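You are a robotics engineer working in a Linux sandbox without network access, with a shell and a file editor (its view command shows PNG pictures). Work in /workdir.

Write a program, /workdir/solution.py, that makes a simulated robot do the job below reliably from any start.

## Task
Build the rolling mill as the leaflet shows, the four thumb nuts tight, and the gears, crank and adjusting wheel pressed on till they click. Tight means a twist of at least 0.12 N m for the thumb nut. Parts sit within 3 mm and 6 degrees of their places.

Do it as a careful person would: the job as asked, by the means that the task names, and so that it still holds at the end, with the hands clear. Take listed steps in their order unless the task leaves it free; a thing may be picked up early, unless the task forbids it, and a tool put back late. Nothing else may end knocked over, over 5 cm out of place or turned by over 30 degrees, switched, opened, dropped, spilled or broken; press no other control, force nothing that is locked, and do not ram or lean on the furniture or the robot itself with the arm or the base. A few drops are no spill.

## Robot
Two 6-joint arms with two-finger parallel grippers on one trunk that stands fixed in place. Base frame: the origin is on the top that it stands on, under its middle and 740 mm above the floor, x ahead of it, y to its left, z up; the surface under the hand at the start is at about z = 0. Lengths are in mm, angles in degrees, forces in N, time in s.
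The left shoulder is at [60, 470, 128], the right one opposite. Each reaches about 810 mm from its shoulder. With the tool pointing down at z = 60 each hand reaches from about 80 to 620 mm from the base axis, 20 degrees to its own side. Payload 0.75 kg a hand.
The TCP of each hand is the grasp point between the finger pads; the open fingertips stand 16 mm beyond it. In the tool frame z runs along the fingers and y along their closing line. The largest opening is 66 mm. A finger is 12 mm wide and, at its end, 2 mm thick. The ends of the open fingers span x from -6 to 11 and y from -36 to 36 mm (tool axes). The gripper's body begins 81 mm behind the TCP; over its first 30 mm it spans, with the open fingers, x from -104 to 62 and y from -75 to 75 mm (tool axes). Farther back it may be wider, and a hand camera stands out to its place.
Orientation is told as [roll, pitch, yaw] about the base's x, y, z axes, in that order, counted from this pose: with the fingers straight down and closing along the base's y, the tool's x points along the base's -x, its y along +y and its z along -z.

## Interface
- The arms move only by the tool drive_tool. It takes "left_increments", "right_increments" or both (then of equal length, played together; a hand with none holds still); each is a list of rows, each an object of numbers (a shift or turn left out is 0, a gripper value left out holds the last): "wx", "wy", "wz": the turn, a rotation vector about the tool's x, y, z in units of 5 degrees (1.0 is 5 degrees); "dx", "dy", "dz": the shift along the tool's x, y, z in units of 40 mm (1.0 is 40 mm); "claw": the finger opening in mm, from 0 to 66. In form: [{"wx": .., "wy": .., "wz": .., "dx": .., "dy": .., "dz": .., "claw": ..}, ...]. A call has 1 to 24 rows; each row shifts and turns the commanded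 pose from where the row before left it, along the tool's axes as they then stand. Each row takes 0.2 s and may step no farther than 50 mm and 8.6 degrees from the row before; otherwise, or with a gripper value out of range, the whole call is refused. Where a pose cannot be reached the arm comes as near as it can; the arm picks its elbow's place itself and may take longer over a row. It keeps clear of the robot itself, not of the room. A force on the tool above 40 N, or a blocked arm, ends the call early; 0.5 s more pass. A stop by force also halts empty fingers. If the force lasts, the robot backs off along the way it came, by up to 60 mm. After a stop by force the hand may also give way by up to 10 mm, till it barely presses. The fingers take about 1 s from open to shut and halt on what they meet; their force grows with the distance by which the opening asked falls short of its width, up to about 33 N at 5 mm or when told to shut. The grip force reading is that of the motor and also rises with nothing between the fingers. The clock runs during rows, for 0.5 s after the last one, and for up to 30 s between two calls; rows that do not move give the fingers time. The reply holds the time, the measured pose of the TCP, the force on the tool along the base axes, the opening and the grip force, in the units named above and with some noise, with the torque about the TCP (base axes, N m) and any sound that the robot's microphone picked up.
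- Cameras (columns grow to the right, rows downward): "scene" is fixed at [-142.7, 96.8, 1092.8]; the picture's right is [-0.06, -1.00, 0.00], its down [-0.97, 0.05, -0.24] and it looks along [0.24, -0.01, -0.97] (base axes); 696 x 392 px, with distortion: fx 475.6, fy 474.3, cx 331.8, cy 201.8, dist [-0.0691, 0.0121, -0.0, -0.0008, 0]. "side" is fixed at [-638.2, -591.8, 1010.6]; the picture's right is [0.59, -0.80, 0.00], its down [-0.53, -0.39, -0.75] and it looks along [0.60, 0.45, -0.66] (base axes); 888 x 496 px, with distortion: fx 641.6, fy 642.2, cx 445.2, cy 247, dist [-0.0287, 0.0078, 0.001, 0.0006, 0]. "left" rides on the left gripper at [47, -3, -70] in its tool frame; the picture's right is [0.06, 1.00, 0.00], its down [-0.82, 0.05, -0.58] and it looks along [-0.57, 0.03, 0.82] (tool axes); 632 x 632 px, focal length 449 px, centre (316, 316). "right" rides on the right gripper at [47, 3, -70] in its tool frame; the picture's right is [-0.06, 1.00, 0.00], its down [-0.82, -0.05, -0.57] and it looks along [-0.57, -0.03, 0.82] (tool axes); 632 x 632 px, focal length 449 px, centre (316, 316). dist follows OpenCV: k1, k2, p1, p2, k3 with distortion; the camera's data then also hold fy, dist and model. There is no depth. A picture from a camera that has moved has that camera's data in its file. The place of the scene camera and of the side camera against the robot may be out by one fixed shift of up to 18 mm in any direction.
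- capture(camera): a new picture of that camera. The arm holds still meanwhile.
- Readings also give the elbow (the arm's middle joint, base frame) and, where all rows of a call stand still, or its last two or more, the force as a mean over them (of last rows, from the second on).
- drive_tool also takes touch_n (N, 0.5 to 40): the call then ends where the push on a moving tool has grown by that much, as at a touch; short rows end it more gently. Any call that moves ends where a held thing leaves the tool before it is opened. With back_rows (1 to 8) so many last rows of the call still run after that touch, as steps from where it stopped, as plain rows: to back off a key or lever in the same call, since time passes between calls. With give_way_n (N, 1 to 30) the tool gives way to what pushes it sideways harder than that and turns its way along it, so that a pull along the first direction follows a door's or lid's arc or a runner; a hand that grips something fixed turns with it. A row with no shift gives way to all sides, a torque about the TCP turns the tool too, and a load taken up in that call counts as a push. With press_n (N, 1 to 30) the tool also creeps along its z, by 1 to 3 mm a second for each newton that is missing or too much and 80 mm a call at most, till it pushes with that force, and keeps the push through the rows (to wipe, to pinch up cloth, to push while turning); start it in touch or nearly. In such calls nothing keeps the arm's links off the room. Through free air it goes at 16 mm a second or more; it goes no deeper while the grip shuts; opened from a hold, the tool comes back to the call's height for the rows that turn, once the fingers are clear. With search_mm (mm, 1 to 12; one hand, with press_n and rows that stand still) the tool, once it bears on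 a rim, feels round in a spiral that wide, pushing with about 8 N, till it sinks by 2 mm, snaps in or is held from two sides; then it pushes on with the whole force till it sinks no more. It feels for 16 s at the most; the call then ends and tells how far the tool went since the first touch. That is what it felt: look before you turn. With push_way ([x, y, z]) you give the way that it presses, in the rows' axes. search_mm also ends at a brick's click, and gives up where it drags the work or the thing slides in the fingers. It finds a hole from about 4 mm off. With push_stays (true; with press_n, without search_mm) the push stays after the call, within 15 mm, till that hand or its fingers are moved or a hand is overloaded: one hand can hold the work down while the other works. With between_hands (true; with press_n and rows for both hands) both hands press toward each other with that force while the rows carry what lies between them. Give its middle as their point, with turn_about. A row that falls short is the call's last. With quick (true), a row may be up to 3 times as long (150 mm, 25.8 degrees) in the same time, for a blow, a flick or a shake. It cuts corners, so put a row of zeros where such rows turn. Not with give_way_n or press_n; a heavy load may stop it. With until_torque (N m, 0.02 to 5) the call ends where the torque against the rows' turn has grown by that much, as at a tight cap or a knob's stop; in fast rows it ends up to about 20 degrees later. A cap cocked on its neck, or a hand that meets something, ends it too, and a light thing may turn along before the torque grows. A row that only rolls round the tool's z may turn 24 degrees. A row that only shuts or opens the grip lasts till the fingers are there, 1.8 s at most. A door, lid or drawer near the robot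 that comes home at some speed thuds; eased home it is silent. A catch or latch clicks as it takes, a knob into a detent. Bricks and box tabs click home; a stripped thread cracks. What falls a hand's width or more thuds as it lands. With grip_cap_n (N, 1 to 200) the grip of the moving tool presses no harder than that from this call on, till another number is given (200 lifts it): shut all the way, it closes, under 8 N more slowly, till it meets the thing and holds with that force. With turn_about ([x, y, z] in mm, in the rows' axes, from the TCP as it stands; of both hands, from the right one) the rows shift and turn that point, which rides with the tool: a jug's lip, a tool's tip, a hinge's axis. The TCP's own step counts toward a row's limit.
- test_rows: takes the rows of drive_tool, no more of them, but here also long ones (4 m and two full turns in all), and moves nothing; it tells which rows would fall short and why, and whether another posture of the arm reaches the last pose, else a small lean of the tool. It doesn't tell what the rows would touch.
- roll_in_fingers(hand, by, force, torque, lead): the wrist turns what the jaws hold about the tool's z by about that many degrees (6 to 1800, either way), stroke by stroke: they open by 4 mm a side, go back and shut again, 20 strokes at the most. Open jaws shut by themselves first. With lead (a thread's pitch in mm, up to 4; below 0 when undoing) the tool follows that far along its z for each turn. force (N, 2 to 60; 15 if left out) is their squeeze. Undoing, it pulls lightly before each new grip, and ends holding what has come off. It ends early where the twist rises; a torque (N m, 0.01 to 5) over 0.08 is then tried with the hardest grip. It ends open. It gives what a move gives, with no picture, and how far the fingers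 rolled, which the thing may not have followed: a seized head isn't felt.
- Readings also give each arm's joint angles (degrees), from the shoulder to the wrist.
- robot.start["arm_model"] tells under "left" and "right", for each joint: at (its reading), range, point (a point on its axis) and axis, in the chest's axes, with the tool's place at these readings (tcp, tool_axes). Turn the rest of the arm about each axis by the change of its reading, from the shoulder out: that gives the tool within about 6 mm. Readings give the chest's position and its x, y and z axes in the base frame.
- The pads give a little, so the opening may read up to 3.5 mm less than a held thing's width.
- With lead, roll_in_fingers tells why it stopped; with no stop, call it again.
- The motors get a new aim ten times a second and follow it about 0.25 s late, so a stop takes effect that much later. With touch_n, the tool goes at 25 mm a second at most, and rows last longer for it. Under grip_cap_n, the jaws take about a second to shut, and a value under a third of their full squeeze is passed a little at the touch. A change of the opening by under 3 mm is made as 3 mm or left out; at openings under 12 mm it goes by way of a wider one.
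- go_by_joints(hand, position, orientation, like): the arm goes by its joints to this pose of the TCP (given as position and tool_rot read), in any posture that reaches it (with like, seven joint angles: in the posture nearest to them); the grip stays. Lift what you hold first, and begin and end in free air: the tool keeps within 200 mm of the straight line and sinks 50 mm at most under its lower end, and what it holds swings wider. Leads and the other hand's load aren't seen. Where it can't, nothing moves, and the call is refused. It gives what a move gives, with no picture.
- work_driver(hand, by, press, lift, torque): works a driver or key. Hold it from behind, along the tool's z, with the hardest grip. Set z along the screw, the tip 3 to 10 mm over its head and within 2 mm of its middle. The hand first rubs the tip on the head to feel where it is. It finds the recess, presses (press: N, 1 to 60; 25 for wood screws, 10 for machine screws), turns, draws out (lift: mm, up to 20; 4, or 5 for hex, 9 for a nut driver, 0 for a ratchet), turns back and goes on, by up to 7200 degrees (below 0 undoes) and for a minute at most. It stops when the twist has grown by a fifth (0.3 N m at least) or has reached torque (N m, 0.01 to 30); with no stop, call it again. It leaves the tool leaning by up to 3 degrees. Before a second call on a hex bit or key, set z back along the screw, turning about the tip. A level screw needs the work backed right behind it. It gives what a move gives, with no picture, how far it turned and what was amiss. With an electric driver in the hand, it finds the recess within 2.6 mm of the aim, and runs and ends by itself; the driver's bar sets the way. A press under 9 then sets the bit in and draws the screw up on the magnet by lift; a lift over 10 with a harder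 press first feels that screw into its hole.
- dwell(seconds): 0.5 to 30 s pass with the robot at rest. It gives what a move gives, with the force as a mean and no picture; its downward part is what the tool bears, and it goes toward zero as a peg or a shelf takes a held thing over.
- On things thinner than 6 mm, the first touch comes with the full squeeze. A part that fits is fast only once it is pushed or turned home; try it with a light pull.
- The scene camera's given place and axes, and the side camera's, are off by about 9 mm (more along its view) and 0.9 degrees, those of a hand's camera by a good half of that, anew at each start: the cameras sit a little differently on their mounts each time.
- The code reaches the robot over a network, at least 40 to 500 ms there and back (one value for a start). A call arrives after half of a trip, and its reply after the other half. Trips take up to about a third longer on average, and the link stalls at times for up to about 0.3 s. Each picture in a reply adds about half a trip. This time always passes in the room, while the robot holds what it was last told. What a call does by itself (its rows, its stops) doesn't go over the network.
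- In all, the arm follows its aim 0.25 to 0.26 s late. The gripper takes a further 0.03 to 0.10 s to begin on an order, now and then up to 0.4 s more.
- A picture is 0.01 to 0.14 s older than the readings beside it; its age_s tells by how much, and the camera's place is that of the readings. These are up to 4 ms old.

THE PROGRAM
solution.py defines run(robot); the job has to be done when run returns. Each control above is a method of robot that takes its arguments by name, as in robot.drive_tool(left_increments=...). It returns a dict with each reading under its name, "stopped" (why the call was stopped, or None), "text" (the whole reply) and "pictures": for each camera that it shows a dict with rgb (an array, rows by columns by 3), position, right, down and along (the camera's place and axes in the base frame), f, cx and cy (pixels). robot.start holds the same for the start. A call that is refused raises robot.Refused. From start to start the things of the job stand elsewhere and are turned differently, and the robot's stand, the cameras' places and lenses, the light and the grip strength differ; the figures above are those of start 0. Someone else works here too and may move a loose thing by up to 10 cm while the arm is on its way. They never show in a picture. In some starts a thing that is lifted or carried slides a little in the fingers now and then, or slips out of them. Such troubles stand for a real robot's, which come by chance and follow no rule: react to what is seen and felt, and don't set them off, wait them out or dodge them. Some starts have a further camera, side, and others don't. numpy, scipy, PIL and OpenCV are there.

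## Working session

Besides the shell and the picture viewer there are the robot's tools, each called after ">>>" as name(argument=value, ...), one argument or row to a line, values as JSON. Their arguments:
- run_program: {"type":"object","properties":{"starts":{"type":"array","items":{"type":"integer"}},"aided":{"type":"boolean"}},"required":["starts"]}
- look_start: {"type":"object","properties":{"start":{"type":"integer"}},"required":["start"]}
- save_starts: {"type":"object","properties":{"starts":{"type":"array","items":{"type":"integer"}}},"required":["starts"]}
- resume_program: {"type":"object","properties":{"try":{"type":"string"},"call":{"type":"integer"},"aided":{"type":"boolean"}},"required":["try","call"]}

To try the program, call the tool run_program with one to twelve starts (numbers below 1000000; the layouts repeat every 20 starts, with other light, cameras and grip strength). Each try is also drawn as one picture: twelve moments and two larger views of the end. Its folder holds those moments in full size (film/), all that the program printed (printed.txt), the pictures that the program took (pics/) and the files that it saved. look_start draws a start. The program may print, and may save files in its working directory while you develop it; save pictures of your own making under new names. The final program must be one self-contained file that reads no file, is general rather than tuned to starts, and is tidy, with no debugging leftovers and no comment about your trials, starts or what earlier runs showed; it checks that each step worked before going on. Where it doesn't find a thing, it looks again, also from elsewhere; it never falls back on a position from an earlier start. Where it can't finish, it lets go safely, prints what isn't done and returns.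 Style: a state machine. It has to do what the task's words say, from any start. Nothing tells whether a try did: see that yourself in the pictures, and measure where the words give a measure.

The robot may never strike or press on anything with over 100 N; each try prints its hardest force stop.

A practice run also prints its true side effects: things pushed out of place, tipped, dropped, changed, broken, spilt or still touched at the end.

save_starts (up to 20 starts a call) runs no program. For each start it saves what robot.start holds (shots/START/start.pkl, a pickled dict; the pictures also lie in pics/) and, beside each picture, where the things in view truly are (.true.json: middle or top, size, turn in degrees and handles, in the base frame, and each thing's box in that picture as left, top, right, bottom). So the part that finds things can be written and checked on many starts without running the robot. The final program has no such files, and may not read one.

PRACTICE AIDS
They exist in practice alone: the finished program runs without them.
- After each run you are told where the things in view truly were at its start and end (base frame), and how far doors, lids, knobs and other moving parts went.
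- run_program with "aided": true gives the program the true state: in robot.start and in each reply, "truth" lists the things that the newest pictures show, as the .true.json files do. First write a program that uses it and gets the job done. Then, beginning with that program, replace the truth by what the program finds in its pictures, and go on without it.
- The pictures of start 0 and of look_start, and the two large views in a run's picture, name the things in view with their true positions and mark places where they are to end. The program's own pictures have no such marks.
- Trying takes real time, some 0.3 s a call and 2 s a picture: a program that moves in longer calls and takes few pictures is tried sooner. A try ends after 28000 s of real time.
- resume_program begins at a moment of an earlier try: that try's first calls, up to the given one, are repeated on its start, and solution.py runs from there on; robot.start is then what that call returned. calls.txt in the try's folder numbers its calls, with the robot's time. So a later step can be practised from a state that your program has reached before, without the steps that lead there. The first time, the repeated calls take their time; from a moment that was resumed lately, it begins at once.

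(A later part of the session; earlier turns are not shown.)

>>> run_program(
  starts=[82,85,86,87,89,90,91,93,94,96,97,99],
)

```text
start 82: the program ran to its end; ended at 2757 s after 1801 calls; force stops 0; side effects: none; picture: runs/035_start82/film.png
truly, at the start (base frame, mm): mill frame middle [174.0, 17.0, 73.0], turned -99.0 degrees; bottom bearing middle [90.0, 275.0, 16.0], turned -87.0 degrees; bottom bearing middle [175.0, 280.0, 16.0], turned -87.0 degrees; spacer bearing middle [93.0, 223.0, 23.0], turned -87.0 degrees; spacer bearing middle [178.0, 228.0, 23.0], turned -87.0 degrees; pressure block middle [96.0, 171.0, 17.0], turned -87.0 degrees; pressure block middle [181.0, 176.0, 17.0], turned -87.0 degrees; plain roller middle [210.0, -237.0, 22.0], turned 4.0 degrees; grooved roller middle [274.0, -224.0, 22.0], turned 4.0 degrees; yoke middle [259.0, 232.0, 22.0], turned -87.0 degrees; thumb nut middle [21.0, -168.0, 13.0], turned -86.0 degrees; thumb nut middle [25.0, -220.0, 13.0], turned -86.0 degrees; thumb nut middle [29.0, -271.0, 13.0], turned -86.0 degrees; thumb nut middle [33.0, -323.0, 13.0], turned -86.0 degrees; gear middle [137.0, -163.0, 13.0], turned -86.0 degrees; gear middle [142.0, -229.0, 13.0], turned -86.0 degrees
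truly, at the end (base frame, mm): mill frame middle [174.0, 20.0, 73.0], turned -99.0 degrees; bottom bearing middle [168.0, -20.0, 60.0], turned -99.0 degrees; bottom bearing middle [180.0, 60.0, 60.0], turned -99.0 degrees; spacer bearing middle [180.0, 60.0, 87.0], turned -99.0 degrees; spacer bearing middle [168.0, -20.0, 87.0], turned -99.0 degrees; pressure block middle [180.0, 60.0, 114.0], turned -99.0 degrees; pressure block middle [168.0, -20.0, 114.0], turned -99.0 degrees; plain roller middle [172.0, 6.0, 70.0], turned -9.0 degrees; grooved roller middle [173.0, 15.0, 103.0], turned -9.0 degrees; yoke middle [174.0, 19.0, 140.0], turned -99.0 degrees; thumb nut middle [146.0, -17.0, 144.0], turned 0.0 degrees; thumb nut middle [158.0, 63.0, 144.0], turned -34.0 degrees; thumb nut middle [202.0, 56.0, 144.0], turned 14.0 degrees; thumb nut middle [190.0, -23.0, 146.0], turned -172.0 degrees; gear middle [166.0, -36.0, 70.0], turned -1.0 degrees; gear middle [166.0, -36.0, 103.0], turned -9.0 degrees
Setback in check: the plain roller is not home
Setback in insert: the thumb nut is held up on its way in
Setback in insert: the thumb nut is held up on its way in
Setback in insert: the thumb nut is held up on its way in
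Setback in insert: the gear is not seen in the fingers
Setback in align: the gear is not seen in the fingers
Setback in align: the gear is not seen in the fingers
Setback in wriggle: the gear sticks on its shaft
Setback in wriggle: the gear sticks on its shaft
Setback in press: the gear does not click
Setback in align: the gear is not seen in the fingers
Setback in align: the gear is not seen in the fingers
Setback in wriggle: the crank sticks on its shaft
Setback in insert: the crank is not seen in the fingers
Setback in wriggle: the crank sticks on its shaft
Setback in wriggle: the crank sticks on its shaft
The rolling mill is built.
real 5567 s, 1801 calls

start 85: the program ran to its end; ended at 1636 s after 1051 calls; force stops 0; side effects: none; picture: runs/035_start85/film.png
truly, at the start (base frame, mm): mill frame middle [154.0, 26.0, 73.0], turned -107.0 degrees; bottom bearing middle [61.0, 273.0, 16.0], turned -76.0 degrees; bottom bearing middle [143.0, 294.0, 16.0], turned -76.0 degrees; spacer bearing middle [73.0, 223.0, 23.0], turned -76.0 degrees; spacer bearing middle [156.0, 243.0, 23.0], turned -76.0 degrees; pressure block middle [86.0, 172.0, 17.0], turned -76.0 degrees; pressure block middle [168.0, 193.0, 17.0], turned -76.0 degrees; plain roller middle [203.0, -227.0, 22.0], turned 8.0 degrees; grooved roller middle [266.0, -210.0, 22.0], turned 8.0 degrees; yoke middle [234.0, 263.0, 22.0], turned -76.0 degrees; thumb nut middle [10.0, -169.0, 13.0], turned -82.0 degrees; thumb nut middle [17.0, -221.0, 13.0], turned -82.0 degrees; thumb nut middle [24.0, -272.0, 13.0], turned -82.0 degrees; thumb nut middle [31.0, -324.0, 13.0], turned -82.0 degrees; gear middle [126.0, -158.0, 13.0], turned -82.0 degrees; gear middle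 [135.0, -223.0, 13.0], turned -82.0 degrees
truly, at the end (base frame, mm): mill frame middle [154.0, 26.0, 73.0], turned -107.0 degrees; bottom bearing middle [166.0, 65.0, 60.0], turned -107.0 degrees; bottom bearing middle [143.0, -12.0, 60.0], turned -107.0 degrees; spacer bearing middle [166.0, 65.0, 87.0], turned -107.0 degrees; spacer bearing middle [142.0, -12.0, 87.0], turned 73.0 degrees; pressure block middle [166.0, 65.0, 114.0], turned -107.0 degrees; pressure block middle [142.0, -12.0, 114.0], turned -107.0 degrees; plain roller middle [150.0, 13.0, 70.0], turned -17.0 degrees; grooved roller middle [152.0, 19.0, 103.0], turned -17.0 degrees; yoke middle [154.0, 27.0, 140.0], turned -107.0 degrees; thumb nut middle [122.0, -6.0, 144.0], turned -128.0 degrees; thumb nut middle [145.0, 71.0, 144.0], turned -99.0 degrees; thumb nut middle [187.0, 58.0, 144.0], turned -70.0 degrees; thumb nut middle [31.0, -324.0, 13.0], turned -82.0 degrees; gear middle [126.0, -158.0, 13.0], turned -82.0 degrees; gear middle [135.0, -223.0, 13.0], turned -82.0 degrees
Setback in grasp: the left arm was stopped: stopped in row 3 (left hand): the held thing left the tool; the commanded pose is now the measured one
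Setback in grasp: the thumb nut is not between the fingers
Setback in reach: the right arm was stopped: out of reach
Setback in reach: the right arm was stopped: out of reach
Setback in reach: the right arm was stopped: out of reach
Setback in reach: the right arm was stopped: out of reach
Setback in reach: the right arm was stopped: out of reach
Setback in reach: the right arm was stopped: out of reach
Setback in reach: the right arm was stopped: out of reach
Setback in reach: the right arm was stopped: out of reach
Setback in reach: the right arm was stopped: out of reach
Setback in reach: the right arm was stopped: out of reach
Not done: thumb nut, gear, gear, crank, adjusting wheel
real 2951 s, 1051 calls

start 86: the program ran to its end; ended at 2166 s after 1394 calls; force stops 0; side effects: none; picture: runs/035_start86/film.png
truly, at the start (base frame, mm): mill frame middle [169.0, -1.0, 73.0], turned -61.0 degrees; bottom bearing middle [69.0, 294.0, 16.0], turned -103.0 degrees; bottom bearing middle [152.0, 275.0, 16.0], turned -103.0 degrees; spacer bearing middle [58.0, 243.0, 23.0], turned -103.0 degrees; spacer bearing middle [141.0, 225.0, 23.0], turned -103.0 degrees; pressure block middle [47.0, 192.0, 17.0], turned -103.0 degrees; pressure block middle [130.0, 174.0, 17.0], turned -103.0 degrees; plain roller middle [216.0, -251.0, 22.0], turned -3.0 degrees; grooved roller middle [282.0, -246.0, 22.0], turned -3.0 degrees; yoke middle [220.0, 207.0, 22.0], turned -103.0 degrees; thumb nut middle [38.0, -158.0, 13.0], turned -93.0 degrees; thumb nut middle [36.0, -210.0, 13.0], turned -93.0 degrees; thumb nut middle [33.0, -262.0, 13.0], turned -93.0 degrees; thumb nut middle [30.0, -314.0, 13.0], turned -93.0 degrees; gear middle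 [154.0, -169.0, 13.0], turned -93.0 degrees; gear middle [150.0, -234.0, 13.0], turned -93.0 degrees
truly, at the end (base frame, mm): mill frame middle [169.0, 0.0, 73.0], turned -61.0 degrees; bottom bearing middle [149.0, 36.0, 60.0], turned -61.0 degrees; bottom bearing middle [189.0, -35.0, 60.0], turned -61.0 degrees; spacer bearing middle [189.0, -35.0, 87.0], turned -61.0 degrees; spacer bearing middle [149.0, 36.0, 87.0], turned -61.0 degrees; pressure block middle [149.0, 36.0, 114.0], turned -61.0 degrees; pressure block middle [189.0, -35.0, 114.0], turned -61.0 degrees; plain roller middle [177.0, -14.0, 70.0], turned 29.0 degrees; grooved roller middle [172.0, -4.0, 103.0], turned 29.0 degrees; yoke middle [169.0, 0.0, 140.0], turned -61.0 degrees; thumb nut middle [170.0, -45.0, 144.0], turned -24.0 degrees; thumb nut middle [131.0, 25.0, 144.0], turned -98.0 degrees; thumb nut middle [169.0, 46.0, 144.0], turned -98.0 degrees; thumb nut middle [208.0, -24.0, 144.0], turned 22.0 degrees; gear middle [197.0, -49.0, 103.0], turned 29.0 degrees; gear middle [198.0, -52.0, 70.0], turned 29.0 degrees
Setback in wriggle: the crank sticks on its shaft
Setback in wriggle: the crank sticks on its shaft
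Setback in wriggle: the crank sticks on its shaft
Setback in carry: the right arm was stopped: out of reach
Setback in wriggle: the crank sticks on its shaft
Setback in wriggle: the crank sticks on its shaft
Setback in put_down: the right arm was stopped: out of reach
Setback in recover: the right arm was stopped: out of reach
Setback in recover: the right arm was stopped: out of reach
Not done: crank, adjusting wheel
real 4492 s, 1394 calls

start 87: the program ran to its end; ended at 2360 s after 1359 calls; force stops 3, the hardest at 50 N; side effects: mill leaflet is still touched; picture: runs/035_start87/film.png
truly, at the start (base frame, mm): mill frame middle [158.0, 34.0, 73.0], turned -65.0 degrees; bottom bearing middle [79.0, 282.0, 16.0], turned -80.0 degrees; bottom bearing middle [163.0, 297.0, 16.0], turned -80.0 degrees; spacer bearing middle [88.0, 231.0, 23.0], turned -80.0 degrees; spacer bearing middle [172.0, 246.0, 23.0], turned -80.0 degrees; pressure block middle [98.0, 179.0, 17.0], turned -80.0 degrees; pressure block middle [181.0, 195.0, 17.0], turned -80.0 degrees; plain roller middle [191.0, -242.0, 22.0], turned 2.0 degrees; grooved roller middle [256.0, -231.0, 22.0], turned 2.0 degrees; yoke middle [252.0, 260.0, 22.0], turned -80.0 degrees; thumb nut middle [5.0, -166.0, 13.0], turned -88.0 degrees; thumb nut middle [7.0, -218.0, 13.0], turned -88.0 degrees; thumb nut middle [9.0, -270.0, 13.0], turned -88.0 degrees; thumb nut middle [11.0, -322.0, 13.0], turned -88.0 degrees; gear middle [121.0, -165.0, 13.0], turned -88.0 degrees; gear middle [124.0, -231.0, 13.0], turned -88.0 degrees
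truly, at the end (base frame, mm): mill frame middle [159.0, 34.0, 73.0], turned -65.0 degrees; bottom bearing middle [175.0, -3.0, 60.0], turned -65.0 degrees; bottom bearing middle [142.0, 70.0, 60.0], turned -65.0 degrees; spacer bearing middle [175.0, -3.0, 87.0], turned -65.0 degrees; spacer bearing middle [142.0, 70.0, 87.0], turned -65.0 degrees; pressure block middle [175.0, -3.0, 114.0], turned -65.0 degrees; pressure block middle [142.0, 69.0, 114.0], turned -65.0 degrees; plain roller middle [165.0, 20.0, 70.0], turned 25.0 degrees; grooved roller middle [162.0, 27.0, 103.0], turned 25.0 degrees; yoke middle [158.0, 34.0, 140.0], turned -65.0 degrees; thumb nut middle [195.0, 6.0, 144.0], turned -7.0 degrees; thumb nut middle [122.0, 61.0, 144.0], turned -103.0 degrees; thumb nut middle [162.0, 79.0, 144.0], turned 125.0 degrees; thumb nut middle [155.0, -12.0, 144.0], turned 32.0 degrees; gear middle [176.0, -85.0, 16.0], turned 22.0 degrees; gear middle [-12.0, -249.0, 13.0], turned -82.0 degrees
Setback in check: the plain roller is not home
Setback in insert: the pressure block is held up on its way in
Setback in insert: the pressure block is held up on its way in
Setback in insert: the thumb nut is held up on its way in
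Setback in carry: the left arm was stopped: stopped in row 3 (left hand): the held thing left the tool; the commanded pose is now the measured one
Setback in grasp: the left arm was stopped: stopped in row 3 (left hand): the held thing left the tool; the commanded pose is now the measured one
Setback in insert: the thumb nut is held up on its way in
Setback in insert: the thumb nut is held up on its way in
Setback in insert: the thumb nut is held up on its way in
Setback in reach: the thumb nut is not where it was
Setback in carry: the right arm was stopped: stopped in row 5 (right hand): the held thing left the tool; the commanded pose is now the measured one
Setback in search: the right arm was stopped: stopped in row 5 (right hand): the force on the tool passed its limit at 50 N (the readings are from after the stop); the commanded pose is now the measured one
Setback in search: the right arm was stopped: stopped in row 12 (right hand): the force on the tool passed its limit at 47 N (the readings are from after the stop); the commanded pose is now the measured one
Setback in search: the right arm was stopped: stopped in row 12 (right hand): the force on the tool passed its limit at 40 N (the readings are from after the stop); the commanded pose is now the measured one
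Setback in search: the right arm was stopped: stopped in row 21 (right hand): the arm was blocked; the commanded pose is now the measured one
Setback in recover: a pose is out of the right arm's reach
Setback in recover: a pose is out of the right arm's reach
Setback in recover: a pose is out of the right arm's reach
Setback in recover: a pose is out of the right arm's reach
Not done: gear, gear, crank, adjusting wheel
real 4059 s, 1359 calls

start 89: the program ran to its end; ended at 2073 s after 1193 calls; force stops 0; side effects: none; picture: runs/035_start89/film.png
truly, at the start (base frame, mm): mill frame middle [188.0, 47.0, 73.0], turned -114.0 degrees; bottom bearing middle [59.0, 295.0, 16.0], turned -90.0 degrees; bottom bearing middle [144.0, 296.0, 16.0], turned -90.0 degrees; spacer bearing middle [59.0, 243.0, 23.0], turned -90.0 degrees; spacer bearing middle [144.0, 244.0, 23.0], turned -90.0 degrees; pressure block middle [59.0, 191.0, 17.0], turned -90.0 degrees; pressure block middle [144.0, 192.0, 17.0], turned -90.0 degrees; plain roller middle [204.0, -255.0, 22.0], turned -9.0 degrees; grooved roller middle [270.0, -256.0, 22.0], turned -9.0 degrees; yoke middle [225.0, 244.0, 22.0], turned -90.0 degrees; thumb nut middle [36.0, -145.0, 13.0], turned -99.0 degrees; thumb nut middle [28.0, -196.0, 13.0], turned -99.0 degrees; thumb nut middle [20.0, -247.0, 13.0], turned -99.0 degrees; thumb nut middle [12.0, -299.0, 13.0], turned -99.0 degrees; gear middle [150.0, -166.0, 13.0], turned -99.0 degrees; gear middle [140.0, -232.0, 13.0], turned -99.0 degrees
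truly, at the end (base frame, mm): mill frame middle [188.0, 47.0, 73.0], turned -114.0 degrees; bottom bearing middle [204.0, 84.0, 60.0], turned -114.0 degrees; bottom bearing middle [171.0, 11.0, 60.0], turned -114.0 degrees; spacer bearing middle [204.0, 84.0, 87.0], turned -114.0 degrees; spacer bearing middle [171.0, 11.0, 87.0], turned -115.0 degrees; pressure block middle [204.0, 84.0, 114.0], turned -114.0 degrees; pressure block middle [171.0, 11.0, 114.0], turned -115.0 degrees; plain roller middle [182.0, 35.0, 70.0], turned -24.0 degrees; grooved roller middle [185.0, 43.0, 103.0], turned -24.0 degrees; yoke middle [187.0, 47.0, 140.0], turned -114.0 degrees; thumb nut middle [191.0, 2.0, 144.0], turned -24.0 degrees; thumb nut middle [184.0, 93.0, 144.0], turned 100.0 degrees; thumb nut middle [224.0, 75.0, 144.0], turned 30.0 degrees; thumb nut middle [151.0, 20.0, 144.0], turned 22.0 degrees; gear middle [164.0, -4.0, 70.0], turned -24.0 degrees; gear middle [164.0, -4.0, 103.0], turned 156.0 degrees
The rolling mill is built.
real 3804 s, 1193 calls

start 90: the program ran to its end; ended at 362 s after 218 calls; force stops 0; side effects: none; picture: runs/035_start90/film.png
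truly, at the start (base frame, mm): mill frame middle [153.0, 26.0, 73.0], turned -76.0 degrees; bottom bearing middle [67.0, 290.0, 16.0], turned -90.0 degrees; bottom bearing middle [152.0, 290.0, 16.0], turned -90.0 degrees; spacer bearing middle [67.0, 238.0, 23.0], turned -90.0 degrees; spacer bearing middle [152.0, 238.0, 23.0], turned -90.0 degrees; pressure block middle [67.0, 186.0, 17.0], turned -90.0 degrees; pressure block middle [152.0, 186.0, 17.0], turned -90.0 degrees; plain roller middle [197.0, -262.0, 22.0], turned -3.0 degrees; grooved roller middle [262.0, -257.0, 22.0], turned -3.0 degrees; yoke middle [233.0, 238.0, 22.0], turned -90.0 degrees; thumb nut middle [19.0, -168.0, 13.0], turned -93.0 degrees; thumb nut middle [16.0, -220.0, 13.0], turned -93.0 degrees; thumb nut middle [13.0, -272.0, 13.0], turned -93.0 degrees; thumb nut middle [10.0, -324.0, 13.0], turned -93.0 degrees; gear middle [135.0, -179.0, 13.0], turned -93.0 degrees; gear middle [131.0, -245.0, 13.0], turned -93.0 degrees
truly, at the end (base frame, mm): mill frame middle [153.0, 26.0, 73.0], turned -76.0 degrees; bottom bearing middle [144.0, 65.0, 60.0], turned -76.0 degrees; bottom bearing middle [163.0, -13.0, 60.0], turned -76.0 degrees; spacer bearing middle [67.0, 238.0, 23.0], turned -90.0 degrees; spacer bearing middle [152.0, 238.0, 23.0], turned -90.0 degrees; pressure block middle [67.0, 186.0, 17.0], turned -90.0 degrees; pressure block middle [152.0, 186.0, 17.0], turned -90.0 degrees; plain roller middle [157.0, 11.0, 70.0], turned 14.0 degrees; grooved roller middle [262.0, -257.0, 22.0], turned -3.0 degrees; yoke middle [233.0, 238.0, 22.0], turned -90.0 degrees; thumb nut middle [19.0, -168.0, 13.0], turned -93.0 degrees; thumb nut middle [16.0, -220.0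, 13.0], turned -93.0 degrees; thumb nut middle [13.0, -272.0, 13.0], turned -93.0 degrees; thumb nut middle [10.0, -324.0, 13.0], turned -93.0 degrees; gear middle [135.0, -179.0, 13.0], turned -93.0 degrees; gear middle [131.0, -245.0, 13.0], turned -93.0 degrees
Setback in insert: the plain roller is held up on its way in
Setback in insert: the plain roller is held up on its way in
Setback in insert: the plain roller is held up on its way in
Setback in recover: a pose is out of the right arm's reach
Setback in recover: a pose is out of the right arm's reach
Setback in recover: a pose is out of the right arm's reach
Setback in recover: a pose is out of the right arm's reach
Setback in recover: a pose is out of the right arm's reach
Setback in recover: a pose is out of the right arm's reach
Not done: plain roller, spacer bearing, spacer bearing, grooved roller, pressure block, pressure block, yoke, thumb nut, thumb nut, thumb nut, thumb nut, gear, gear, crank, adjusting wheel
real 744 s, 218 calls

start 91: the program ran to its end; ended at 1938 s after 1229 calls; force stops 0; side effects: none; picture: runs/035_start91/film.png
truly, at the start (base frame, mm): mill frame middle [158.0, 21.0, 73.0], turned -69.0 degrees; bottom bearing middle [69.0, 273.0, 16.0], turned -77.0 degrees; bottom bearing middle [152.0, 293.0, 16.0], turned -77.0 degrees; spacer bearing middle [81.0, 223.0, 23.0], turned -77.0 degrees; spacer bearing middle [164.0, 242.0, 23.0], turned -77.0 degrees; pressure block middle [93.0, 172.0, 17.0], turned -77.0 degrees; pressure block middle [176.0, 191.0, 17.0], turned -77.0 degrees; plain roller middle [190.0, -248.0, 22.0], turned 3.0 degrees; grooved roller middle [254.0, -236.0, 22.0], turned 3.0 degrees; yoke middle [243.0, 261.0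, 22.0], turned -77.0 degrees; thumb nut middle [3.0, -175.0, 13.0], turned -87.0 degrees; thumb nut middle [6.0, -227.0, 13.0], turned -87.0 degrees; thumb nut middle [9.0, -279.0, 13.0], turned -87.0 degrees; thumb nut middle [11.0, -331.0, 13.0], turned -87.0 degrees; gear middle [119.0, -172.0, 13.0], turned -87.0 degrees; gear middle [123.0, -238.0, 13.0], turned -87.0 degrees
truly, at the end (base frame, mm): mill frame middle [158.0, 20.0, 73.0], turned -69.0 degrees; bottom bearing middle [172.0, -17.0, 60.0], turned -69.0 degrees; bottom bearing middle [143.0, 58.0, 60.0], turned -69.0 degrees; spacer bearing middle [172.0, -17.0, 87.0], turned -69.0 degrees; spacer bearing middle [143.0, 58.0, 87.0], turned -69.0 degrees; pressure block middle [172.0, -17.0, 114.0], turned -69.0 degrees; pressure block middle [143.0, 58.0, 114.0], turned -69.0 degrees; plain roller middle [163.0, 8.0, 70.0], turned 21.0 degrees; grooved roller middle [160.0, 16.0, 103.0], turned 21.0 degrees; yoke middle [158.0, 20.0, 140.0], turned -69.0 degrees; thumb nut middle [164.0, 66.0, 144.0], turned -61.0 degrees; thumb nut middle [123.0, 50.0, 144.0], turned -62.0 degrees; thumb nut middle [152.0, -25.0, 144.0], turned 14.0 degrees; thumb nut middle [193.0, -9.0, 144.0], turned 29.0 degrees; gear middle [178.0, -32.0, 70.0], turned -159.0 degrees; gear middle [178.0, -32.0, 103.0], turned 21.0 degrees
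The rolling mill is built.
real 3877 s, 1229 calls

start 93: the program ran to its end; ended at 2307 s after 1311 calls; force stops 0; side effects: none; picture: runs/035_start93/film.png
truly, at the start (base frame, mm): mill frame middle [202.0, 14.0, 73.0], turned -62.0 degrees; bottom bearing middle [76.0, 276.0, 16.0], turned -84.0 degrees; bottom bearing middle [161.0, 285.0, 16.0], turned -84.0 degrees; spacer bearing middle [81.0, 225.0, 23.0], turned -84.0 degrees; spacer bearing middle [166.0, 233.0, 23.0], turned -84.0 degrees; pressure block middle [87.0, 173.0, 17.0], turned -84.0 degrees; pressure block middle [171.0, 181.0, 17.0], turned -84.0 degrees; plain roller middle [198.0, -233.0, 22.0], turned 1.0 degrees; grooved roller middle [263.0, -224.0, 22.0], turned 1.0 degrees; yoke middle [247.0, 241.0, 22.0], turned -84.0 degrees; thumb nut middle [14.0, -152.0, 13.0], turned -89.0 degrees; thumb nut middle [15.0, -204.0, 13.0], turned -89.0 degrees; thumb nut middle [15.0, -256.0, 13.0], turned -89.0 degrees; thumb nut middle [16.0, -308.0, 13.0], turned -89.0 degrees; gear middle [130.0, -155.0, 13.0], turned -89.0 degrees; gear middle [131.0, -221.0, 13.0], turned -89.0 degrees
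truly, at the end (base frame, mm): mill frame middle [202.0, 15.0, 73.0], turned -62.0 degrees; bottom bearing middle [221.0, -21.0, 60.0], turned -62.0 degrees; bottom bearing middle [183.0, 50.0, 60.0], turned -62.0 degrees; spacer bearing middle [183.0, 50.0, 87.0], turned -62.0 degrees; spacer bearing middle [221.0, -21.0, 87.0], turned -62.0 degrees; pressure block middle [221.0, -21.0, 114.0], turned -62.0 degrees; pressure block middle [183.0, 50.0, 114.0], turned 118.0 degrees; plain roller middle [209.0, 3.0, 70.0], turned 28.0 degrees; grooved roller middle [205.0, 10.0, 103.0], turned 28.0 degrees; yoke middle [202.0, 14.0, 140.0], turned -62.0 degrees; thumb nut middle [240.0, -11.0, 144.0], turned -28.0 degrees; thumb nut middle [203.0, 60.0, 144.0], turned -87.0 degrees; thumb nut middle [164.0, 40.0, 144.0], turned -69.0 degrees; thumb nut middle [201.0, -31.0, 144.0], turned -70.0 degrees; gear middle [229.0, -35.0, 103.0], turned 28.0 degrees; gear middle [229.0, -35.0, 70.0], turned 28.0 degrees
Setback in carry: the left arm was stopped: stopped in row 6 (left hand): the held thing left the tool; the commanded pose is now the measured one
Setback in insert: the yoke is held up on its way in
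Setback in grasp: the right arm was stopped: stopped in row 3 (right hand): the held thing left the tool; the commanded pose is now the measured one
The rolling mill is built.
real 4277 s, 1311 calls

start 94: the program ran to its end; ended at 2123 s after 1250 calls; force stops 0; side effects: none; picture: runs/035_start94/film.png
truly, at the start (base frame, mm): mill frame middle [189.0, 14.0, 73.0], turned -68.0 degrees; bottom bearing middle [61.0, 280.0, 16.0], turned -76.0 degrees; bottom bearing middle [143.0, 300.0, 16.0], turned -76.0 degrees; spacer bearing middle [73.0, 229.0, 23.0], turned -76.0 degrees; spacer bearing middle [156.0, 250.0, 23.0], turned -76.0 degrees; pressure block middle [86.0, 179.0, 17.0], turned -76.0 degrees; pressure block middle [168.0, 199.0, 17.0], turned -76.0 degrees; plain roller middle [210.0, -232.0, 22.0], turned -2.0 degrees; grooved roller middle [276.0, -226.0, 22.0], turned -2.0 degrees; yoke middle [234.0, 269.0, 22.0], turned -76.0 degrees; thumb nut middle [30.0, -143.0, 13.0], turned -92.0 degrees; thumb nut middle [29.0, -195.0, 13.0], turned -92.0 degrees; thumb nut middle [27.0, -247.0, 13.0], turned -92.0 degrees; thumb nut middle [25.0, -299.0, 13.0], turned -92.0 degrees; gear middle [146.0, -151.0, 13.0], turned -92.0 degrees; gear middle [144.0, -217.0, 13.0], turned -92.0 degrees
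truly, at the end (base frame, mm): mill frame middle [188.0, 15.0, 73.0], turned -68.0 degrees; bottom bearing middle [203.0, -23.0, 60.0], turned -68.0 degrees; bottom bearing middle [174.0, 52.0, 60.0], turned 112.0 degrees; spacer bearing middle [174.0, 52.0, 87.0], turned -68.0 degrees; spacer bearing middle [203.0, -23.0, 87.0], turned -68.0 degrees; pressure block middle [174.0, 52.0, 114.0], turned -68.0 degrees; pressure block middle [203.0, -23.0, 114.0], turned -68.0 degrees; plain roller middle [193.0, 2.0, 70.0], turned 22.0 degrees; grooved roller middle [190.0, 10.0, 103.0], turned 22.0 degrees; yoke middle [188.0, 14.0, 140.0], turned -68.0 degrees; thumb nut middle [183.0, -31.0, 144.0], turned -170.0 degrees; thumb nut middle [194.0, 60.0, 144.0], turned -106.0 degrees; thumb nut middle [153.0, 44.0, 144.0], turned -105.0 degrees; thumb nut middle [224.0, -15.0, 144.0], turned -30.0 degrees; gear middle [209.0, -38.0, 103.0], turned -159.0 degrees; gear middle [209.0, -38.0, 70.0], turned 22.0 degrees
Setback in grasp: the left arm was stopped: stopped in row 3 (left hand): the held thing left the tool; the commanded pose is now the measured one
Setback in reach: the thumb nut is not where it was
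The rolling mill is built.
real 3884 s, 1250 calls

start 96: the program ran to its end; ended at 2226 s after 1394 calls; force stops 1, the hardest at 40 N; side effects: none; picture: runs/035_start96/film.png
truly, at the start (base frame, mm): mill frame middle [180.0, -2.0, 73.0], turned -64.0 degrees; bottom bearing middle [74.0, 279.0, 16.0], turned -91.0 degrees; bottom bearing middle [159.0, 278.0, 16.0], turned -91.0 degrees; spacer bearing middle [73.0, 227.0, 23.0], turned -91.0 degrees; spacer bearing middle [158.0, 226.0, 23.0], turned -91.0 degrees; pressure block middle [73.0, 175.0, 17.0], turned -91.0 degrees; pressure block middle [158.0, 174.0, 17.0], turned -91.0 degrees; plain roller middle [212.0, -231.0, 22.0], turned 2.0 degrees; grooved roller middle [277.0, -221.0, 22.0], turned 2.0 degrees; yoke middle [239.0, 225.0, 22.0], turned -91.0 degrees; thumb nut middle [27.0, -154.0, 13.0], turned -88.0 degrees; thumb nut middle [28.0, -206.0, 13.0], turned -88.0 degrees; thumb nut middle [30.0, -258.0, 13.0], turned -88.0 degrees; thumb nut middle [31.0, -310.0, 13.0], turned -88.0 degrees; gear middle [143.0, -154.0, 13.0], turned -88.0 degrees; gear middle [145.0, -220.0, 13.0], turned -88.0 degrees
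truly, at the end (base frame, mm): mill frame middle [180.0, -2.0, 73.0], turned -64.0 degrees; bottom bearing middle [197.0, -38.0, 60.0], turned -64.0 degrees; bottom bearing middle [162.0, 35.0, 60.0], turned -64.0 degrees; spacer bearing middle [197.0, -38.0, 87.0], turned -64.0 degrees; spacer bearing middle [162.0, 35.0, 87.0], turned -64.0 degrees; pressure block middle [197.0, -38.0, 114.0], turned -64.0 degrees; pressure block middle [162.0, 35.0, 114.0], turned -64.0 degrees; plain roller middle [186.0, -14.0, 70.0], turned 26.0 degrees; grooved roller middle [182.0, -6.0, 103.0], turned 26.0 degrees; yoke middle [179.0, -2.0, 140.0], turned -64.0 degrees; thumb nut middle [177.0, -47.0, 144.0], turned 15.0 degrees; thumb nut middle [142.0, 25.0, 144.0], turned -43.0 degrees; thumb nut middle [182.0, 44.0, 144.0], turned 33.0 degrees; thumb nut middle [217.0, -28.0, 144.0], turned 23.0 degrees; gear middle [205.0, -53.0, 70.0], turned 26.0 degrees; gear middle [205.0, -53.0, 103.0], turned 26.0 degrees
Setback in carry: the left arm was stopped: stopped in row 4 (left hand): the held thing left the tool; the commanded pose is now the measured one
Setback in insert: the pressure block is held up on its way in
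Setback in reach: the thumb nut is not where it was
Setback in grasp: the right arm was stopped: stopped in row 3 (right hand): the held thing left the tool; the commanded pose is now the measured one
Setback in align: the left arm was stopped: stopped in row 2 (left hand): the force on the tool passed its limit at 40 N (the readings are from after the stop); the commanded pose is now the measured one
Setback in wriggle: the gear sticks on its shaft
Setback in grasp: the right arm was stopped: stopped in row 3 (right hand): the held thing left the tool; the commanded pose is now the measured one
The rolling mill is built.
real 4332 s, 1394 calls

start 97: the program ran to its end; ended at 2093 s after 1382 calls; force stops 0; side effects: none; picture: runs/035_start97/film.png
truly, at the start (base frame, mm): mill frame middle [141.0, 29.0, 73.0], turned -95.0 degrees; bottom bearing middle [98.0, 302.0, 16.0], turned -94.0 degrees; bottom bearing middle [182.0, 296.0, 16.0], turned -94.0 degrees; spacer bearing middle [94.0, 250.0, 23.0], turned -94.0 degrees; spacer bearing middle [179.0, 244.0, 23.0], turned -94.0 degrees; pressure block middle [90.0, 198.0, 17.0], turned -94.0 degrees; pressure block middle [175.0, 192.0, 17.0], turned -94.0 degrees; plain roller middle [206.0, -224.0, 22.0], turned 3.0 degrees; grooved roller middle [270.0, -211.0, 22.0], turned 3.0 degrees; yoke middle [259.0, 239.0, 22.0], turned -94.0 degrees; thumb nut middle [19.0, -151.0, 13.0], turned -87.0 degrees; thumb nut middle [22.0, -203.0, 13.0], turned -87.0 degrees; thumb nut middle [25.0, -255.0, 13.0], turned -87.0 degrees; thumb nut middle [28.0, -307.0, 13.0], turned -87.0 degrees; gear middle [135.0, -149.0, 13.0], turned -87.0 degrees; gear middle [138.0, -214.0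, 13.0], turned -87.0 degrees
truly, at the end (base frame, mm): mill frame middle [142.0, 29.0, 73.0], turned -95.0 degrees; bottom bearing middle [146.0, 70.0, 60.0], turned -95.0 degrees; bottom bearing middle [138.0, -11.0, 60.0], turned -95.0 degrees; spacer bearing middle [145.0, 70.0, 87.0], turned -95.0 degrees; spacer bearing middle [138.0, -10.0, 87.0], turned -95.0 degrees; pressure block middle [145.0, 70.0, 114.0], turned -95.0 degrees; pressure block middle [138.0, -10.0, 114.0], turned -95.0 degrees; plain roller middle [141.0, 16.0, 70.0], turned -5.0 degrees; grooved roller middle [141.0, 24.0, 103.0], turned -5.0 degrees; yoke middle [142.0, 29.0, 140.0], turned 85.0 degrees; thumb nut middle [116.0, -8.0, 144.0], turned -84.0 degrees; thumb nut middle [167.0, 67.0, 144.0], turned -31.0 degrees; thumb nut middle [123.0, 71.0, 144.0], turned -29.0 degrees; thumb nut middle [160.0, -12.0, 144.0], turned 34.0 degrees; gear middle [137.0, -27.0, 70.0], turned -5.0 degrees; gear middle [136.0, -27.0, 103.0], turned 175.0 degrees
Setback in grasp: the left arm was stopped: stopped in row 3 (left hand): the held thing left the tool; the commanded pose is now the measured one
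Setback in align: the left arm was stopped: stopped in row 4 (left hand): the held thing left the tool; the commanded pose is now the measured one
The rolling mill is built.
real 3960 s, 1382 calls

start 99: the program ran to its end; ended at 1984 s after 1279 calls; force stops 0; side effects: none; picture: runs/035_start99/film.png
truly, at the start (base frame, mm): mill frame middle [187.0, 10.0, 73.0], turned -79.0 degrees; bottom bearing middle [56.0, 285.0, 16.0], turned -78.0 degrees; bottom bearing middle [139.0, 303.0, 16.0], turned -78.0 degrees; spacer bearing middle [67.0, 234.0, 23.0], turned -78.0 degrees; spacer bearing middle [150.0, 252.0, 23.0], turned -78.0 degrees; pressure block middle [78.0, 184.0, 17.0], turned -78.0 degrees; pressure block middle [161.0, 201.0, 17.0], turned -78.0 degrees; plain roller middle [207.0, -243.0, 22.0], turned 2.0 degrees; grooved roller middle [271.0, -232.0, 22.0], turned 2.0 degrees; yoke middle [229.0, 269.0, 22.0], turned -78.0 degrees; thumb nut middle [21.0, -165.0, 13.0], turned -88.0 degrees; thumb nut middle [23.0, -217.0, 13.0], turned -88.0 degrees; thumb nut middle [25.0, -269.0, 13.0], turned -88.0 degrees; thumb nut middle [26.0, -321.0, 13.0], turned -88.0 degrees; gear middle [138.0, -166.0, 13.0], turned -88.0 degrees; gear middle [140.0, -232.0, 13.0], turned -88.0 degrees
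truly, at the end (base frame, mm): mill frame middle [187.0, 10.0, 73.0], turned -79.0 degrees; bottom bearing middle [180.0, 50.0, 60.0], turned -79.0 degrees; bottom bearing middle [195.0, -30.0, 60.0], turned -79.0 degrees; spacer bearing middle [195.0, -30.0, 87.0], turned -79.0 degrees; spacer bearing middle [180.0, 50.0, 87.0], turned -79.0 degrees; pressure block middle [180.0, 50.0, 114.0], turned -79.0 degrees; pressure block middle [195.0, -30.0, 114.0], turned -79.0 degrees; plain roller middle [190.0, -3.0, 70.0], turned 11.0 degrees; grooved roller middle [188.0, 5.0, 103.0], turned 11.0 degrees; yoke middle [187.0, 9.0, 140.0], turned -79.0 degrees; thumb nut middle [173.0, -33.0, 144.0], turned 18.0 degrees; thumb nut middle [158.0, 45.0, 144.0], turned -71.0 degrees; thumb nut middle [201.0, 53.0, 144.0], turned -117.0 degrees; thumb nut middle [216.0, -25.0, 144.0], turned 17.0 degrees; gear middle [198.0, -46.0, 103.0], turned -169.0 degrees; gear middle [198.0, -46.0, 70.0], turned -169.0 degrees
Setback in regrip: the thumb nut is not between the fingers
Setback in reach: the right arm was stopped: out of reach
The rolling mill is built.
real 3804 s, 1279 calls
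```

```bash
cd /workdir/runs/035_start90; grep -v "^\[.*\]    sight" log.txt | awk 'NR>60' | cut -c1-220 | head -150
```

```text
[  67  315]      feed lag [ 0.7 -0.7  0.3 -0.   0.1 -0.3] dq [-0.1 -0.2  0.4 -0.  -0.3  0.3] F [1.0, -1.8, 0.8]
[  68  318]      feed lag [ 0.6 -0.5  0.1  0.   0.  -0.3] dq [-0.1 -0.1  0.3  0.  -0.1  0.2] F [0.7, -0.9, 0.5]
[  69  321]      feed lag [ 1.2 -0.8  0.6 -0.2 -0.2 -0.4] dq [-0.  -0.1  0.2 -0.2  0.1  0.4] F [0.5, -1.8, 0.8]
[  70  325]      feed lag [ 1.3 -0.4  0.6 -0.1 -0.2 -0.4] dq [ 0.  -0.1  0.2 -0.1  0.   0.4] F [0.8, -1.6, 0.3]
[  71  328]      feed lag [ 1.4 -0.5  1.9 -0.1 -0.2 -0.3] dq [ 0.  -0.   0.4 -0.1 -0.2  0.4] F [0.1, 0.0, 7.9]
[  72  332]      feed lag [ 1.4 -0.4  4.4 -0.1 -0.2 -0.3] dq [ 0.   0.1  0.7 -0.1 -0.6  0.4] F [-0.7, 2.6, 8.1]
[  73  334]      feed lag [ 1.6 -0.5  6.9 -0.1 -0.2 -0.3] dq [ 0.   0.2  1.  -0.1 -1.   0.4] F [-0.1, 3.1, 12.4]
[  74  337] == release bottom bearing inhand [-0.42 -0.06  0.02 -0.02 -0.39  0.02] off seat [ 0.4  -0.57  2.56  0.14 -0.5  -0.61]
[  75  342]    bear 0 F [0.1 3.2 1.9] [ 1.34 -0.67  2.41  0.14 -0.43 -0.65]
[  76  345]    grip 28 -> 27.7 0.1 
[  77  347] == check bottom bearing 
[  78  351]    grip 66 -> 65.9 0.0 
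[  79  354] == choose bottom bearing  off seat [ 0.08 -0.48  0.15  0.26  0.11 -0.23]
[  79  354] == reach bottom bearing 
[  80  359]    travel l [ 64.74 287.68  62.99] off [-1.04 -3.94 -3.14  0.43 -0.02 -0.4 ] q [ 90. -24. 147.  -4.  55.  89.]
[  82  363]    grip 32 -> 31.9 0.2 
[  84  367]    creep l 1 off [-0.7 -0.1  1.1 -0.4  0.3 -0.2]
[  89  377]    creep l 4 off [ 0.4 -0.6 -0.8 -0.1  0.1  0.4]
[  89  377] == grasp bottom bearing 
[  90  381]    grip 0 -> 17.8 32.8 
[  92  390] == carry bottom bearing inhand [-0.36 -0.02  0.36  0.1  -0.11 -0.17]
[  93  401]    travel l [142.46  63.84 194.22] off [ 0.66  0.55 -0.2   0.18  0.09  0.11] q [80. 11. 83. -3. 84. 92.]
[  93  401] == align bottom bearing inhand [-0.36 -0.02  0.36  0.1  -0.11 -0.17]
[  97  411]    creep l 3 off [ 0.6  1.1 -1.   0.   0.   0.4]
[ 102  426]    creep l 4 off [ 0.   1.5 -0.   0.1 -0.  -0.1]
[ 105  436]    creep l 1 off [-1.2  0.3 -2.5 -0.   0.4  0.3]
[ 109  447]    creep l 3 off [ 0.5  0.   0.8  0.  -0.2 -0.1]
[ 109  447] == insert bottom bearing inhand [-0.46  0.    0.5  -0.2  -0.28 -0.19] off seat [ 0.5   0.04 97.24  0.   -0.22 -0.13]
[ 110  450]      feed lag [ 0.  -0.1  0.1  0.2 -0.2 -0.1] dq [-0.1  0.1 -0.2  0.2  0.2 -0.1] F [1.1, -1.0, 0.3]
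[ 111  452]      feed lag [ 0.6 -0.3  0.9  0.2 -0.2 -0.1] dq [-0.2  0.1  0.1  0.2  0.  -0.1] F [1.1, 0.0, 1.8]
[ 112  455]      feed lag [ 1.1 -0.1  0.4  0.2 -0.3 -0.1] dq [-0.1  0.   0.   0.2  0.2 -0.1] F [0.8, -0.6, 1.1]
[ 113  458]      feed lag [ 1.  -0.6  0.9  0.2 -0.1 -0.1] dq [-0.2 -0.1  0.3  0.2 -0.1 -0.1] F [1.2, -1.2, 0.7]
[ 114  462]      feed lag [ 1.3 -0.3  0.8  0.2 -0.4 -0.1] dq [-0.1  0.1  0.   0.2  0.3 -0.1] F [-0.3, -1.0, 1.0]
[ 115  465]      feed lag [ 1.  -0.4  0.6  0.1 -0.4 -0. ] dq [-0.1  0.1 -0.1  0.2  0.4 -0.1] F [1.6, -1.4, 1.5]
[ 116  469]      feed lag [ 1.2 -0.3  1.   0.2 -0.4 -0. ] dq [-0.1  0.1  0.   0.2  0.3 -0.2] F [0.8, -1.4, 0.0]
[ 117  473]      feed lag [ 1.1 -0.3  1.   0.1 -0.3 -0. ] dq [-0.1  0.1  0.1  0.1  0.2 -0.1] F [0.4, -1.0, 0.3]
[ 118  479]      feed lag [ 0.9 -0.1  0.7  0.2 -0.4  0. ] dq [-0.1  0.2 -0.1  0.2  0.4 -0.2] F [2.4, -3.2, 2.0]
[ 119  483]      feed lag [ 0.9 -0.1  0.7  0.2 -0.3 -0.1] dq [-0.1  0.1 -0.   0.2  0.3 -0.2] F [0.0, -0.1, 0.4]
[ 120  485]      feed lag [ 1.  -0.3  1.1  0.2 -0.3 -0. ] dq [-0.2  0.1  0.   0.3  0.2 -0.2] F [0.4, -0.5, 6.0]
[ 121  487]      feed lag [ 1.1 -0.3  3.6  0.2 -0.3 -0. ] dq [-0.2  0.3  0.3  0.3 -0.3 -0.2] F [0.7, 0.9, 9.9]
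[ 122  490]      feed lag [ 1.5 -0.2  6.   0.2 -0.5 -0. ] dq [-0.2  0.6  0.4  0.3 -0.4 -0.2] F [-0.4, 3.2, 12.6]
[ 123  493] == release bottom bearing inhand [-0.48  0.07  0.83 -0.15  0.14 -0.42] off seat [ 0.16 -0.25  1.65 -0.18 -0.67  0.45]
[ 124  497]    bear 0 F [ 2.2 -1.7  7.3] [ 1.18 -0.02  1.39  0.11 -0.79  0.23]
[ 125  500]    grip 28 -> 27.7 0.0 
[ 126  502] == check bottom bearing 
[ 127  505]    grip 66 -> 65.9 0.1 
[ 128  507] == choose plain roller  off seat [ 0.14  0.02 -0.36  0.46  0.14  0.01]
[ 129  512]    travel l [310. 400. 230.] off [ 1.76 -0.68 -1.54  0.07 -0.06 -0.1 ] q [ 17. -19. 109.  -3.  88.  16.]
[ 129  512] == reach plain roller 
[ 130  516]    travel r [ 194.08 -243.49  103.89] off [ 0.38 -1.93  0.01 -0.13 -0.18  0.53] q [ 58. -12. 128.   1.  65. -28.]
[ 132  520]    grip 46 -> 46.1 0.0 
[ 134  525]    creep r 1 off [-0.1  0.2 -0.2  0.   0.3 -0.1]
[ 139  533]    creep r 4 off [-0.   0.2 -0.2 -0.  -0.   0. ]
[ 139  533] == grasp plain roller 
[ 140  536]    grip 0 -> 31.7 33.1 
[ 142  541] == carry plain roller inhand [ 0.05 -0.02 -0.24  0.07 -0.04  0.1 ]
[ 143  548]    travel r [148.98  27.31 200.66] off [ 0.19 -0.87 -3.58  0.39 -0.1   0.19] q [ 79.  33.  48.   1. 100. -24.]
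[ 143  548] == align plain roller inhand [ 0.05 -0.02 -0.24  0.07 -0.04  0.1 ]
[ 150  564]    creep r 6 off [ 0.2 -0.2  0.6 -0.1  0.1  0.1]
[ 155  576]    creep r 4 off [-0.9  0.1 -1.6  0.1  0.1 -0.1]
[ 155  576] == insert plain roller inhand [ 0.1   0.01 -0.28  0.07 -0.12  0.15] off seat [-0.86  0.07 15.61  0.09  0.09 -0.14]
[ 156  579]      feed lag [-1.2 -0.3  0.3 -0.   0.2 -0.1] dq [-0.  -0.1  0.2 -0.1  0.1 -0.2] F [0.2, 3.8, 0.3]
[ 157  582]      feed lag [-1.  -0.4  2.2 -0.   0.2 -0.1] dq [-0.1  0.1  0.3 -0.1 -0.2 -0.2] F [-0.4, 2.5, 2.6]
[ 158  585]      feed lag [-1.3 -0.2  4.   0.1  0.5 -0. ] dq [-0.   0.3  0.2 -0.1 -0.1 -0. ] F [0.3, 1.8, 2.4]
[ 159  589]      feed lag [-1.4 -0.2  8.8  0.1  0.6 -0. ] dq [-0.   0.6  0.7 -0.2 -0.7  0. ] F [0.0, 3.8, 9.3]
[ 160  592]      feed lag [-1.4 -0.2 11.3  0.2  0.8 -0. ] dq [-0.   0.9  0.7 -0.2 -0.8  0. ] F [0.1, 2.4, 10.8]
[ 161  595]      feed lag [-1.5 -0.1 13.8  0.2  0.8 -0. ] dq [-0.   1.   1.  -0.2 -1.2  0. ] F [-1.4, -0.9, 13.8]
[ 162  598] SETBACK insert plain roller Setback('the plain roller is held up on its way in')
[ 162  598] == recover plain roller inhand [ 2.21  0.92 -1.08  4.82 -9.57  0.93]
[ 163  608] == carry plain roller inhand [ 2.21  0.92 -1.08  4.82 -9.57  0.93]
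[ 165  612]    travel r [149.37  29.43 187.38] off [ 0.97 -0.    0.18 -0.06  0.09  0.02] q [ 79.  47.  25.   1. 119. -25.]
[ 165  612] == align plain roller inhand [ 2.21  0.92 -1.08  4.82 -9.57  0.93]
[ 172  629]    creep r 6 off [-0.2 -0.2 -1.1  0.   0.1 -0.1]
[ 177  643]    creep r 4 off [ 1.6  0.8  3.3  0.2  0.1 -0.3]
[ 181  653]    creep r 2 off [-0.5  1.   0.4  0.3 -0.1  0.1]
[ 186  667]    creep r 4 off [1.  0.7 5.1 0.1 0.1 0. ]
[ 193  687]    creep r 4 off [0.5 0.8 5.3 0.1 0.4 0.2]
[ 193  687] == insert plain roller inhand [ 2.46  1.07 -1.37  4.99 -9.5   0.86] off seat [ 0.48  0.81 22.46  0.12  0.43  0.19]
[ 194  691]      feed lag [0.5 0.8 4.1 0.1 0.6 0.1] dq [ 0.1  0.8 -0.5 -0.1  0.4  0.3] F [2.2, -4.4, 14.2]
[ 195  694] SETBACK insert plain roller Setback('the plain roller is held up on its way in')
[ 195  694] == recover plain roller inhand [ 2.46  1.07 -1.36  5.   -9.47  0.86]
[ 196  701] == carry plain roller inhand [ 2.46  1.07 -1.36  5.   -9.47  0.86]
[ 198  704]    travel r [149.61  29.81 187.07] off [ 1.11  2.58 -3.27 -0.26  0.02 -0.24] q [ 79.  48.  23.   2. 121. -25.]
[ 198  704] == align plain roller inhand [ 2.46  1.07 -1.36  5.   -9.47  0.86]
[ 205  720]    creep r 6 off [ 0.5  0.5 -2.  -0.1  0.   0.2]
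[ 210  731]    creep r 4 off [0.2 0.5 3.7 0.4 0.4 0. ]
[ 210  731] == insert plain roller inhand [ 1.99  0.97  0.71  4.71 -9.6   0.59] off seat [ 0.16  0.53 20.89  0.36  0.43  0.02]
[ 211  733]      feed lag [ 0.9  0.   3.2  0.2  0.1 -0. ] dq [ 0.   0.5 -0.3  0.1 -0.1 -0. ] F [0.0, -6.6, -2.9]
[ 212  734]      feed lag [0.8 0.1 5.5 0.2 0.2 0.2] dq [ 0.   0.6  0.   0.1 -0.3  0.2] F [1.4, -0.2, 7.3]
[ 213  735]      feed lag [ 0.6  0.2 10.3  0.3  0.4  0.2] dq [ 0.   0.8  0.5  0.1 -0.9  0.2] F [1.6, -2.6, 13.0]
[ 214  737] SETBACK insert plain roller Setback('the plain roller is held up on its way in')
[ 214  737] == recover plain roller inhand [  2.69   1.01   0.59   4.66 -10.18   0.59]
[ 214  737] SETBACK recover plain roller Setback("a pose is out of the right arm's reach")
[ 214  737] == recover plain roller inhand [  2.69   1.01   0.59   4.66 -10.18   0.59]
[ 214  737] SETBACK recover plain roller Setback("a pose is out of the right arm's reach")
[ 214  737] == recover plain roller inhand [  2.69   1.01   0.59   4.66 -10.18   0.59]
[ 214  737] SETBACK recover plain roller Setback("a pose is out of the right arm's reach")
[ 214  737] == recover plain roller inhand [  2.69   1.01   0.59   4.66 -10.18   0.59]
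[ 214  737] SETBACK recover plain roller Setback("a pose is out of the right arm's reach")
[ 214  737] == recover plain roller inhand [  2.69   1.01   0.59   4.66 -10.18   0.59]
[ 214  737] SETBACK recover plain roller Setback("a pose is out of the right arm's reach")
[ 214  737] == recover plain roller inhand [  2.69   1.01   0.59   4.66 -10.18   0.59]
[ 214  737] SETBACK recover plain roller Setback("a pose is out of the right arm's reach")
[ 214  737] == give_up plain roller inhand [  2.69   1.01   0.59   4.66 -10.18   0.59]
[ 215  739]    grip 43.5 -> 43.6 0.0 
[ 218  744]    travel r [ 310. -400.  230.] off [-1.56  0.71 -1.53 -0.3  -0.91 -0.07] q [ 15. -19. 109.   1.  89.  16.]
```

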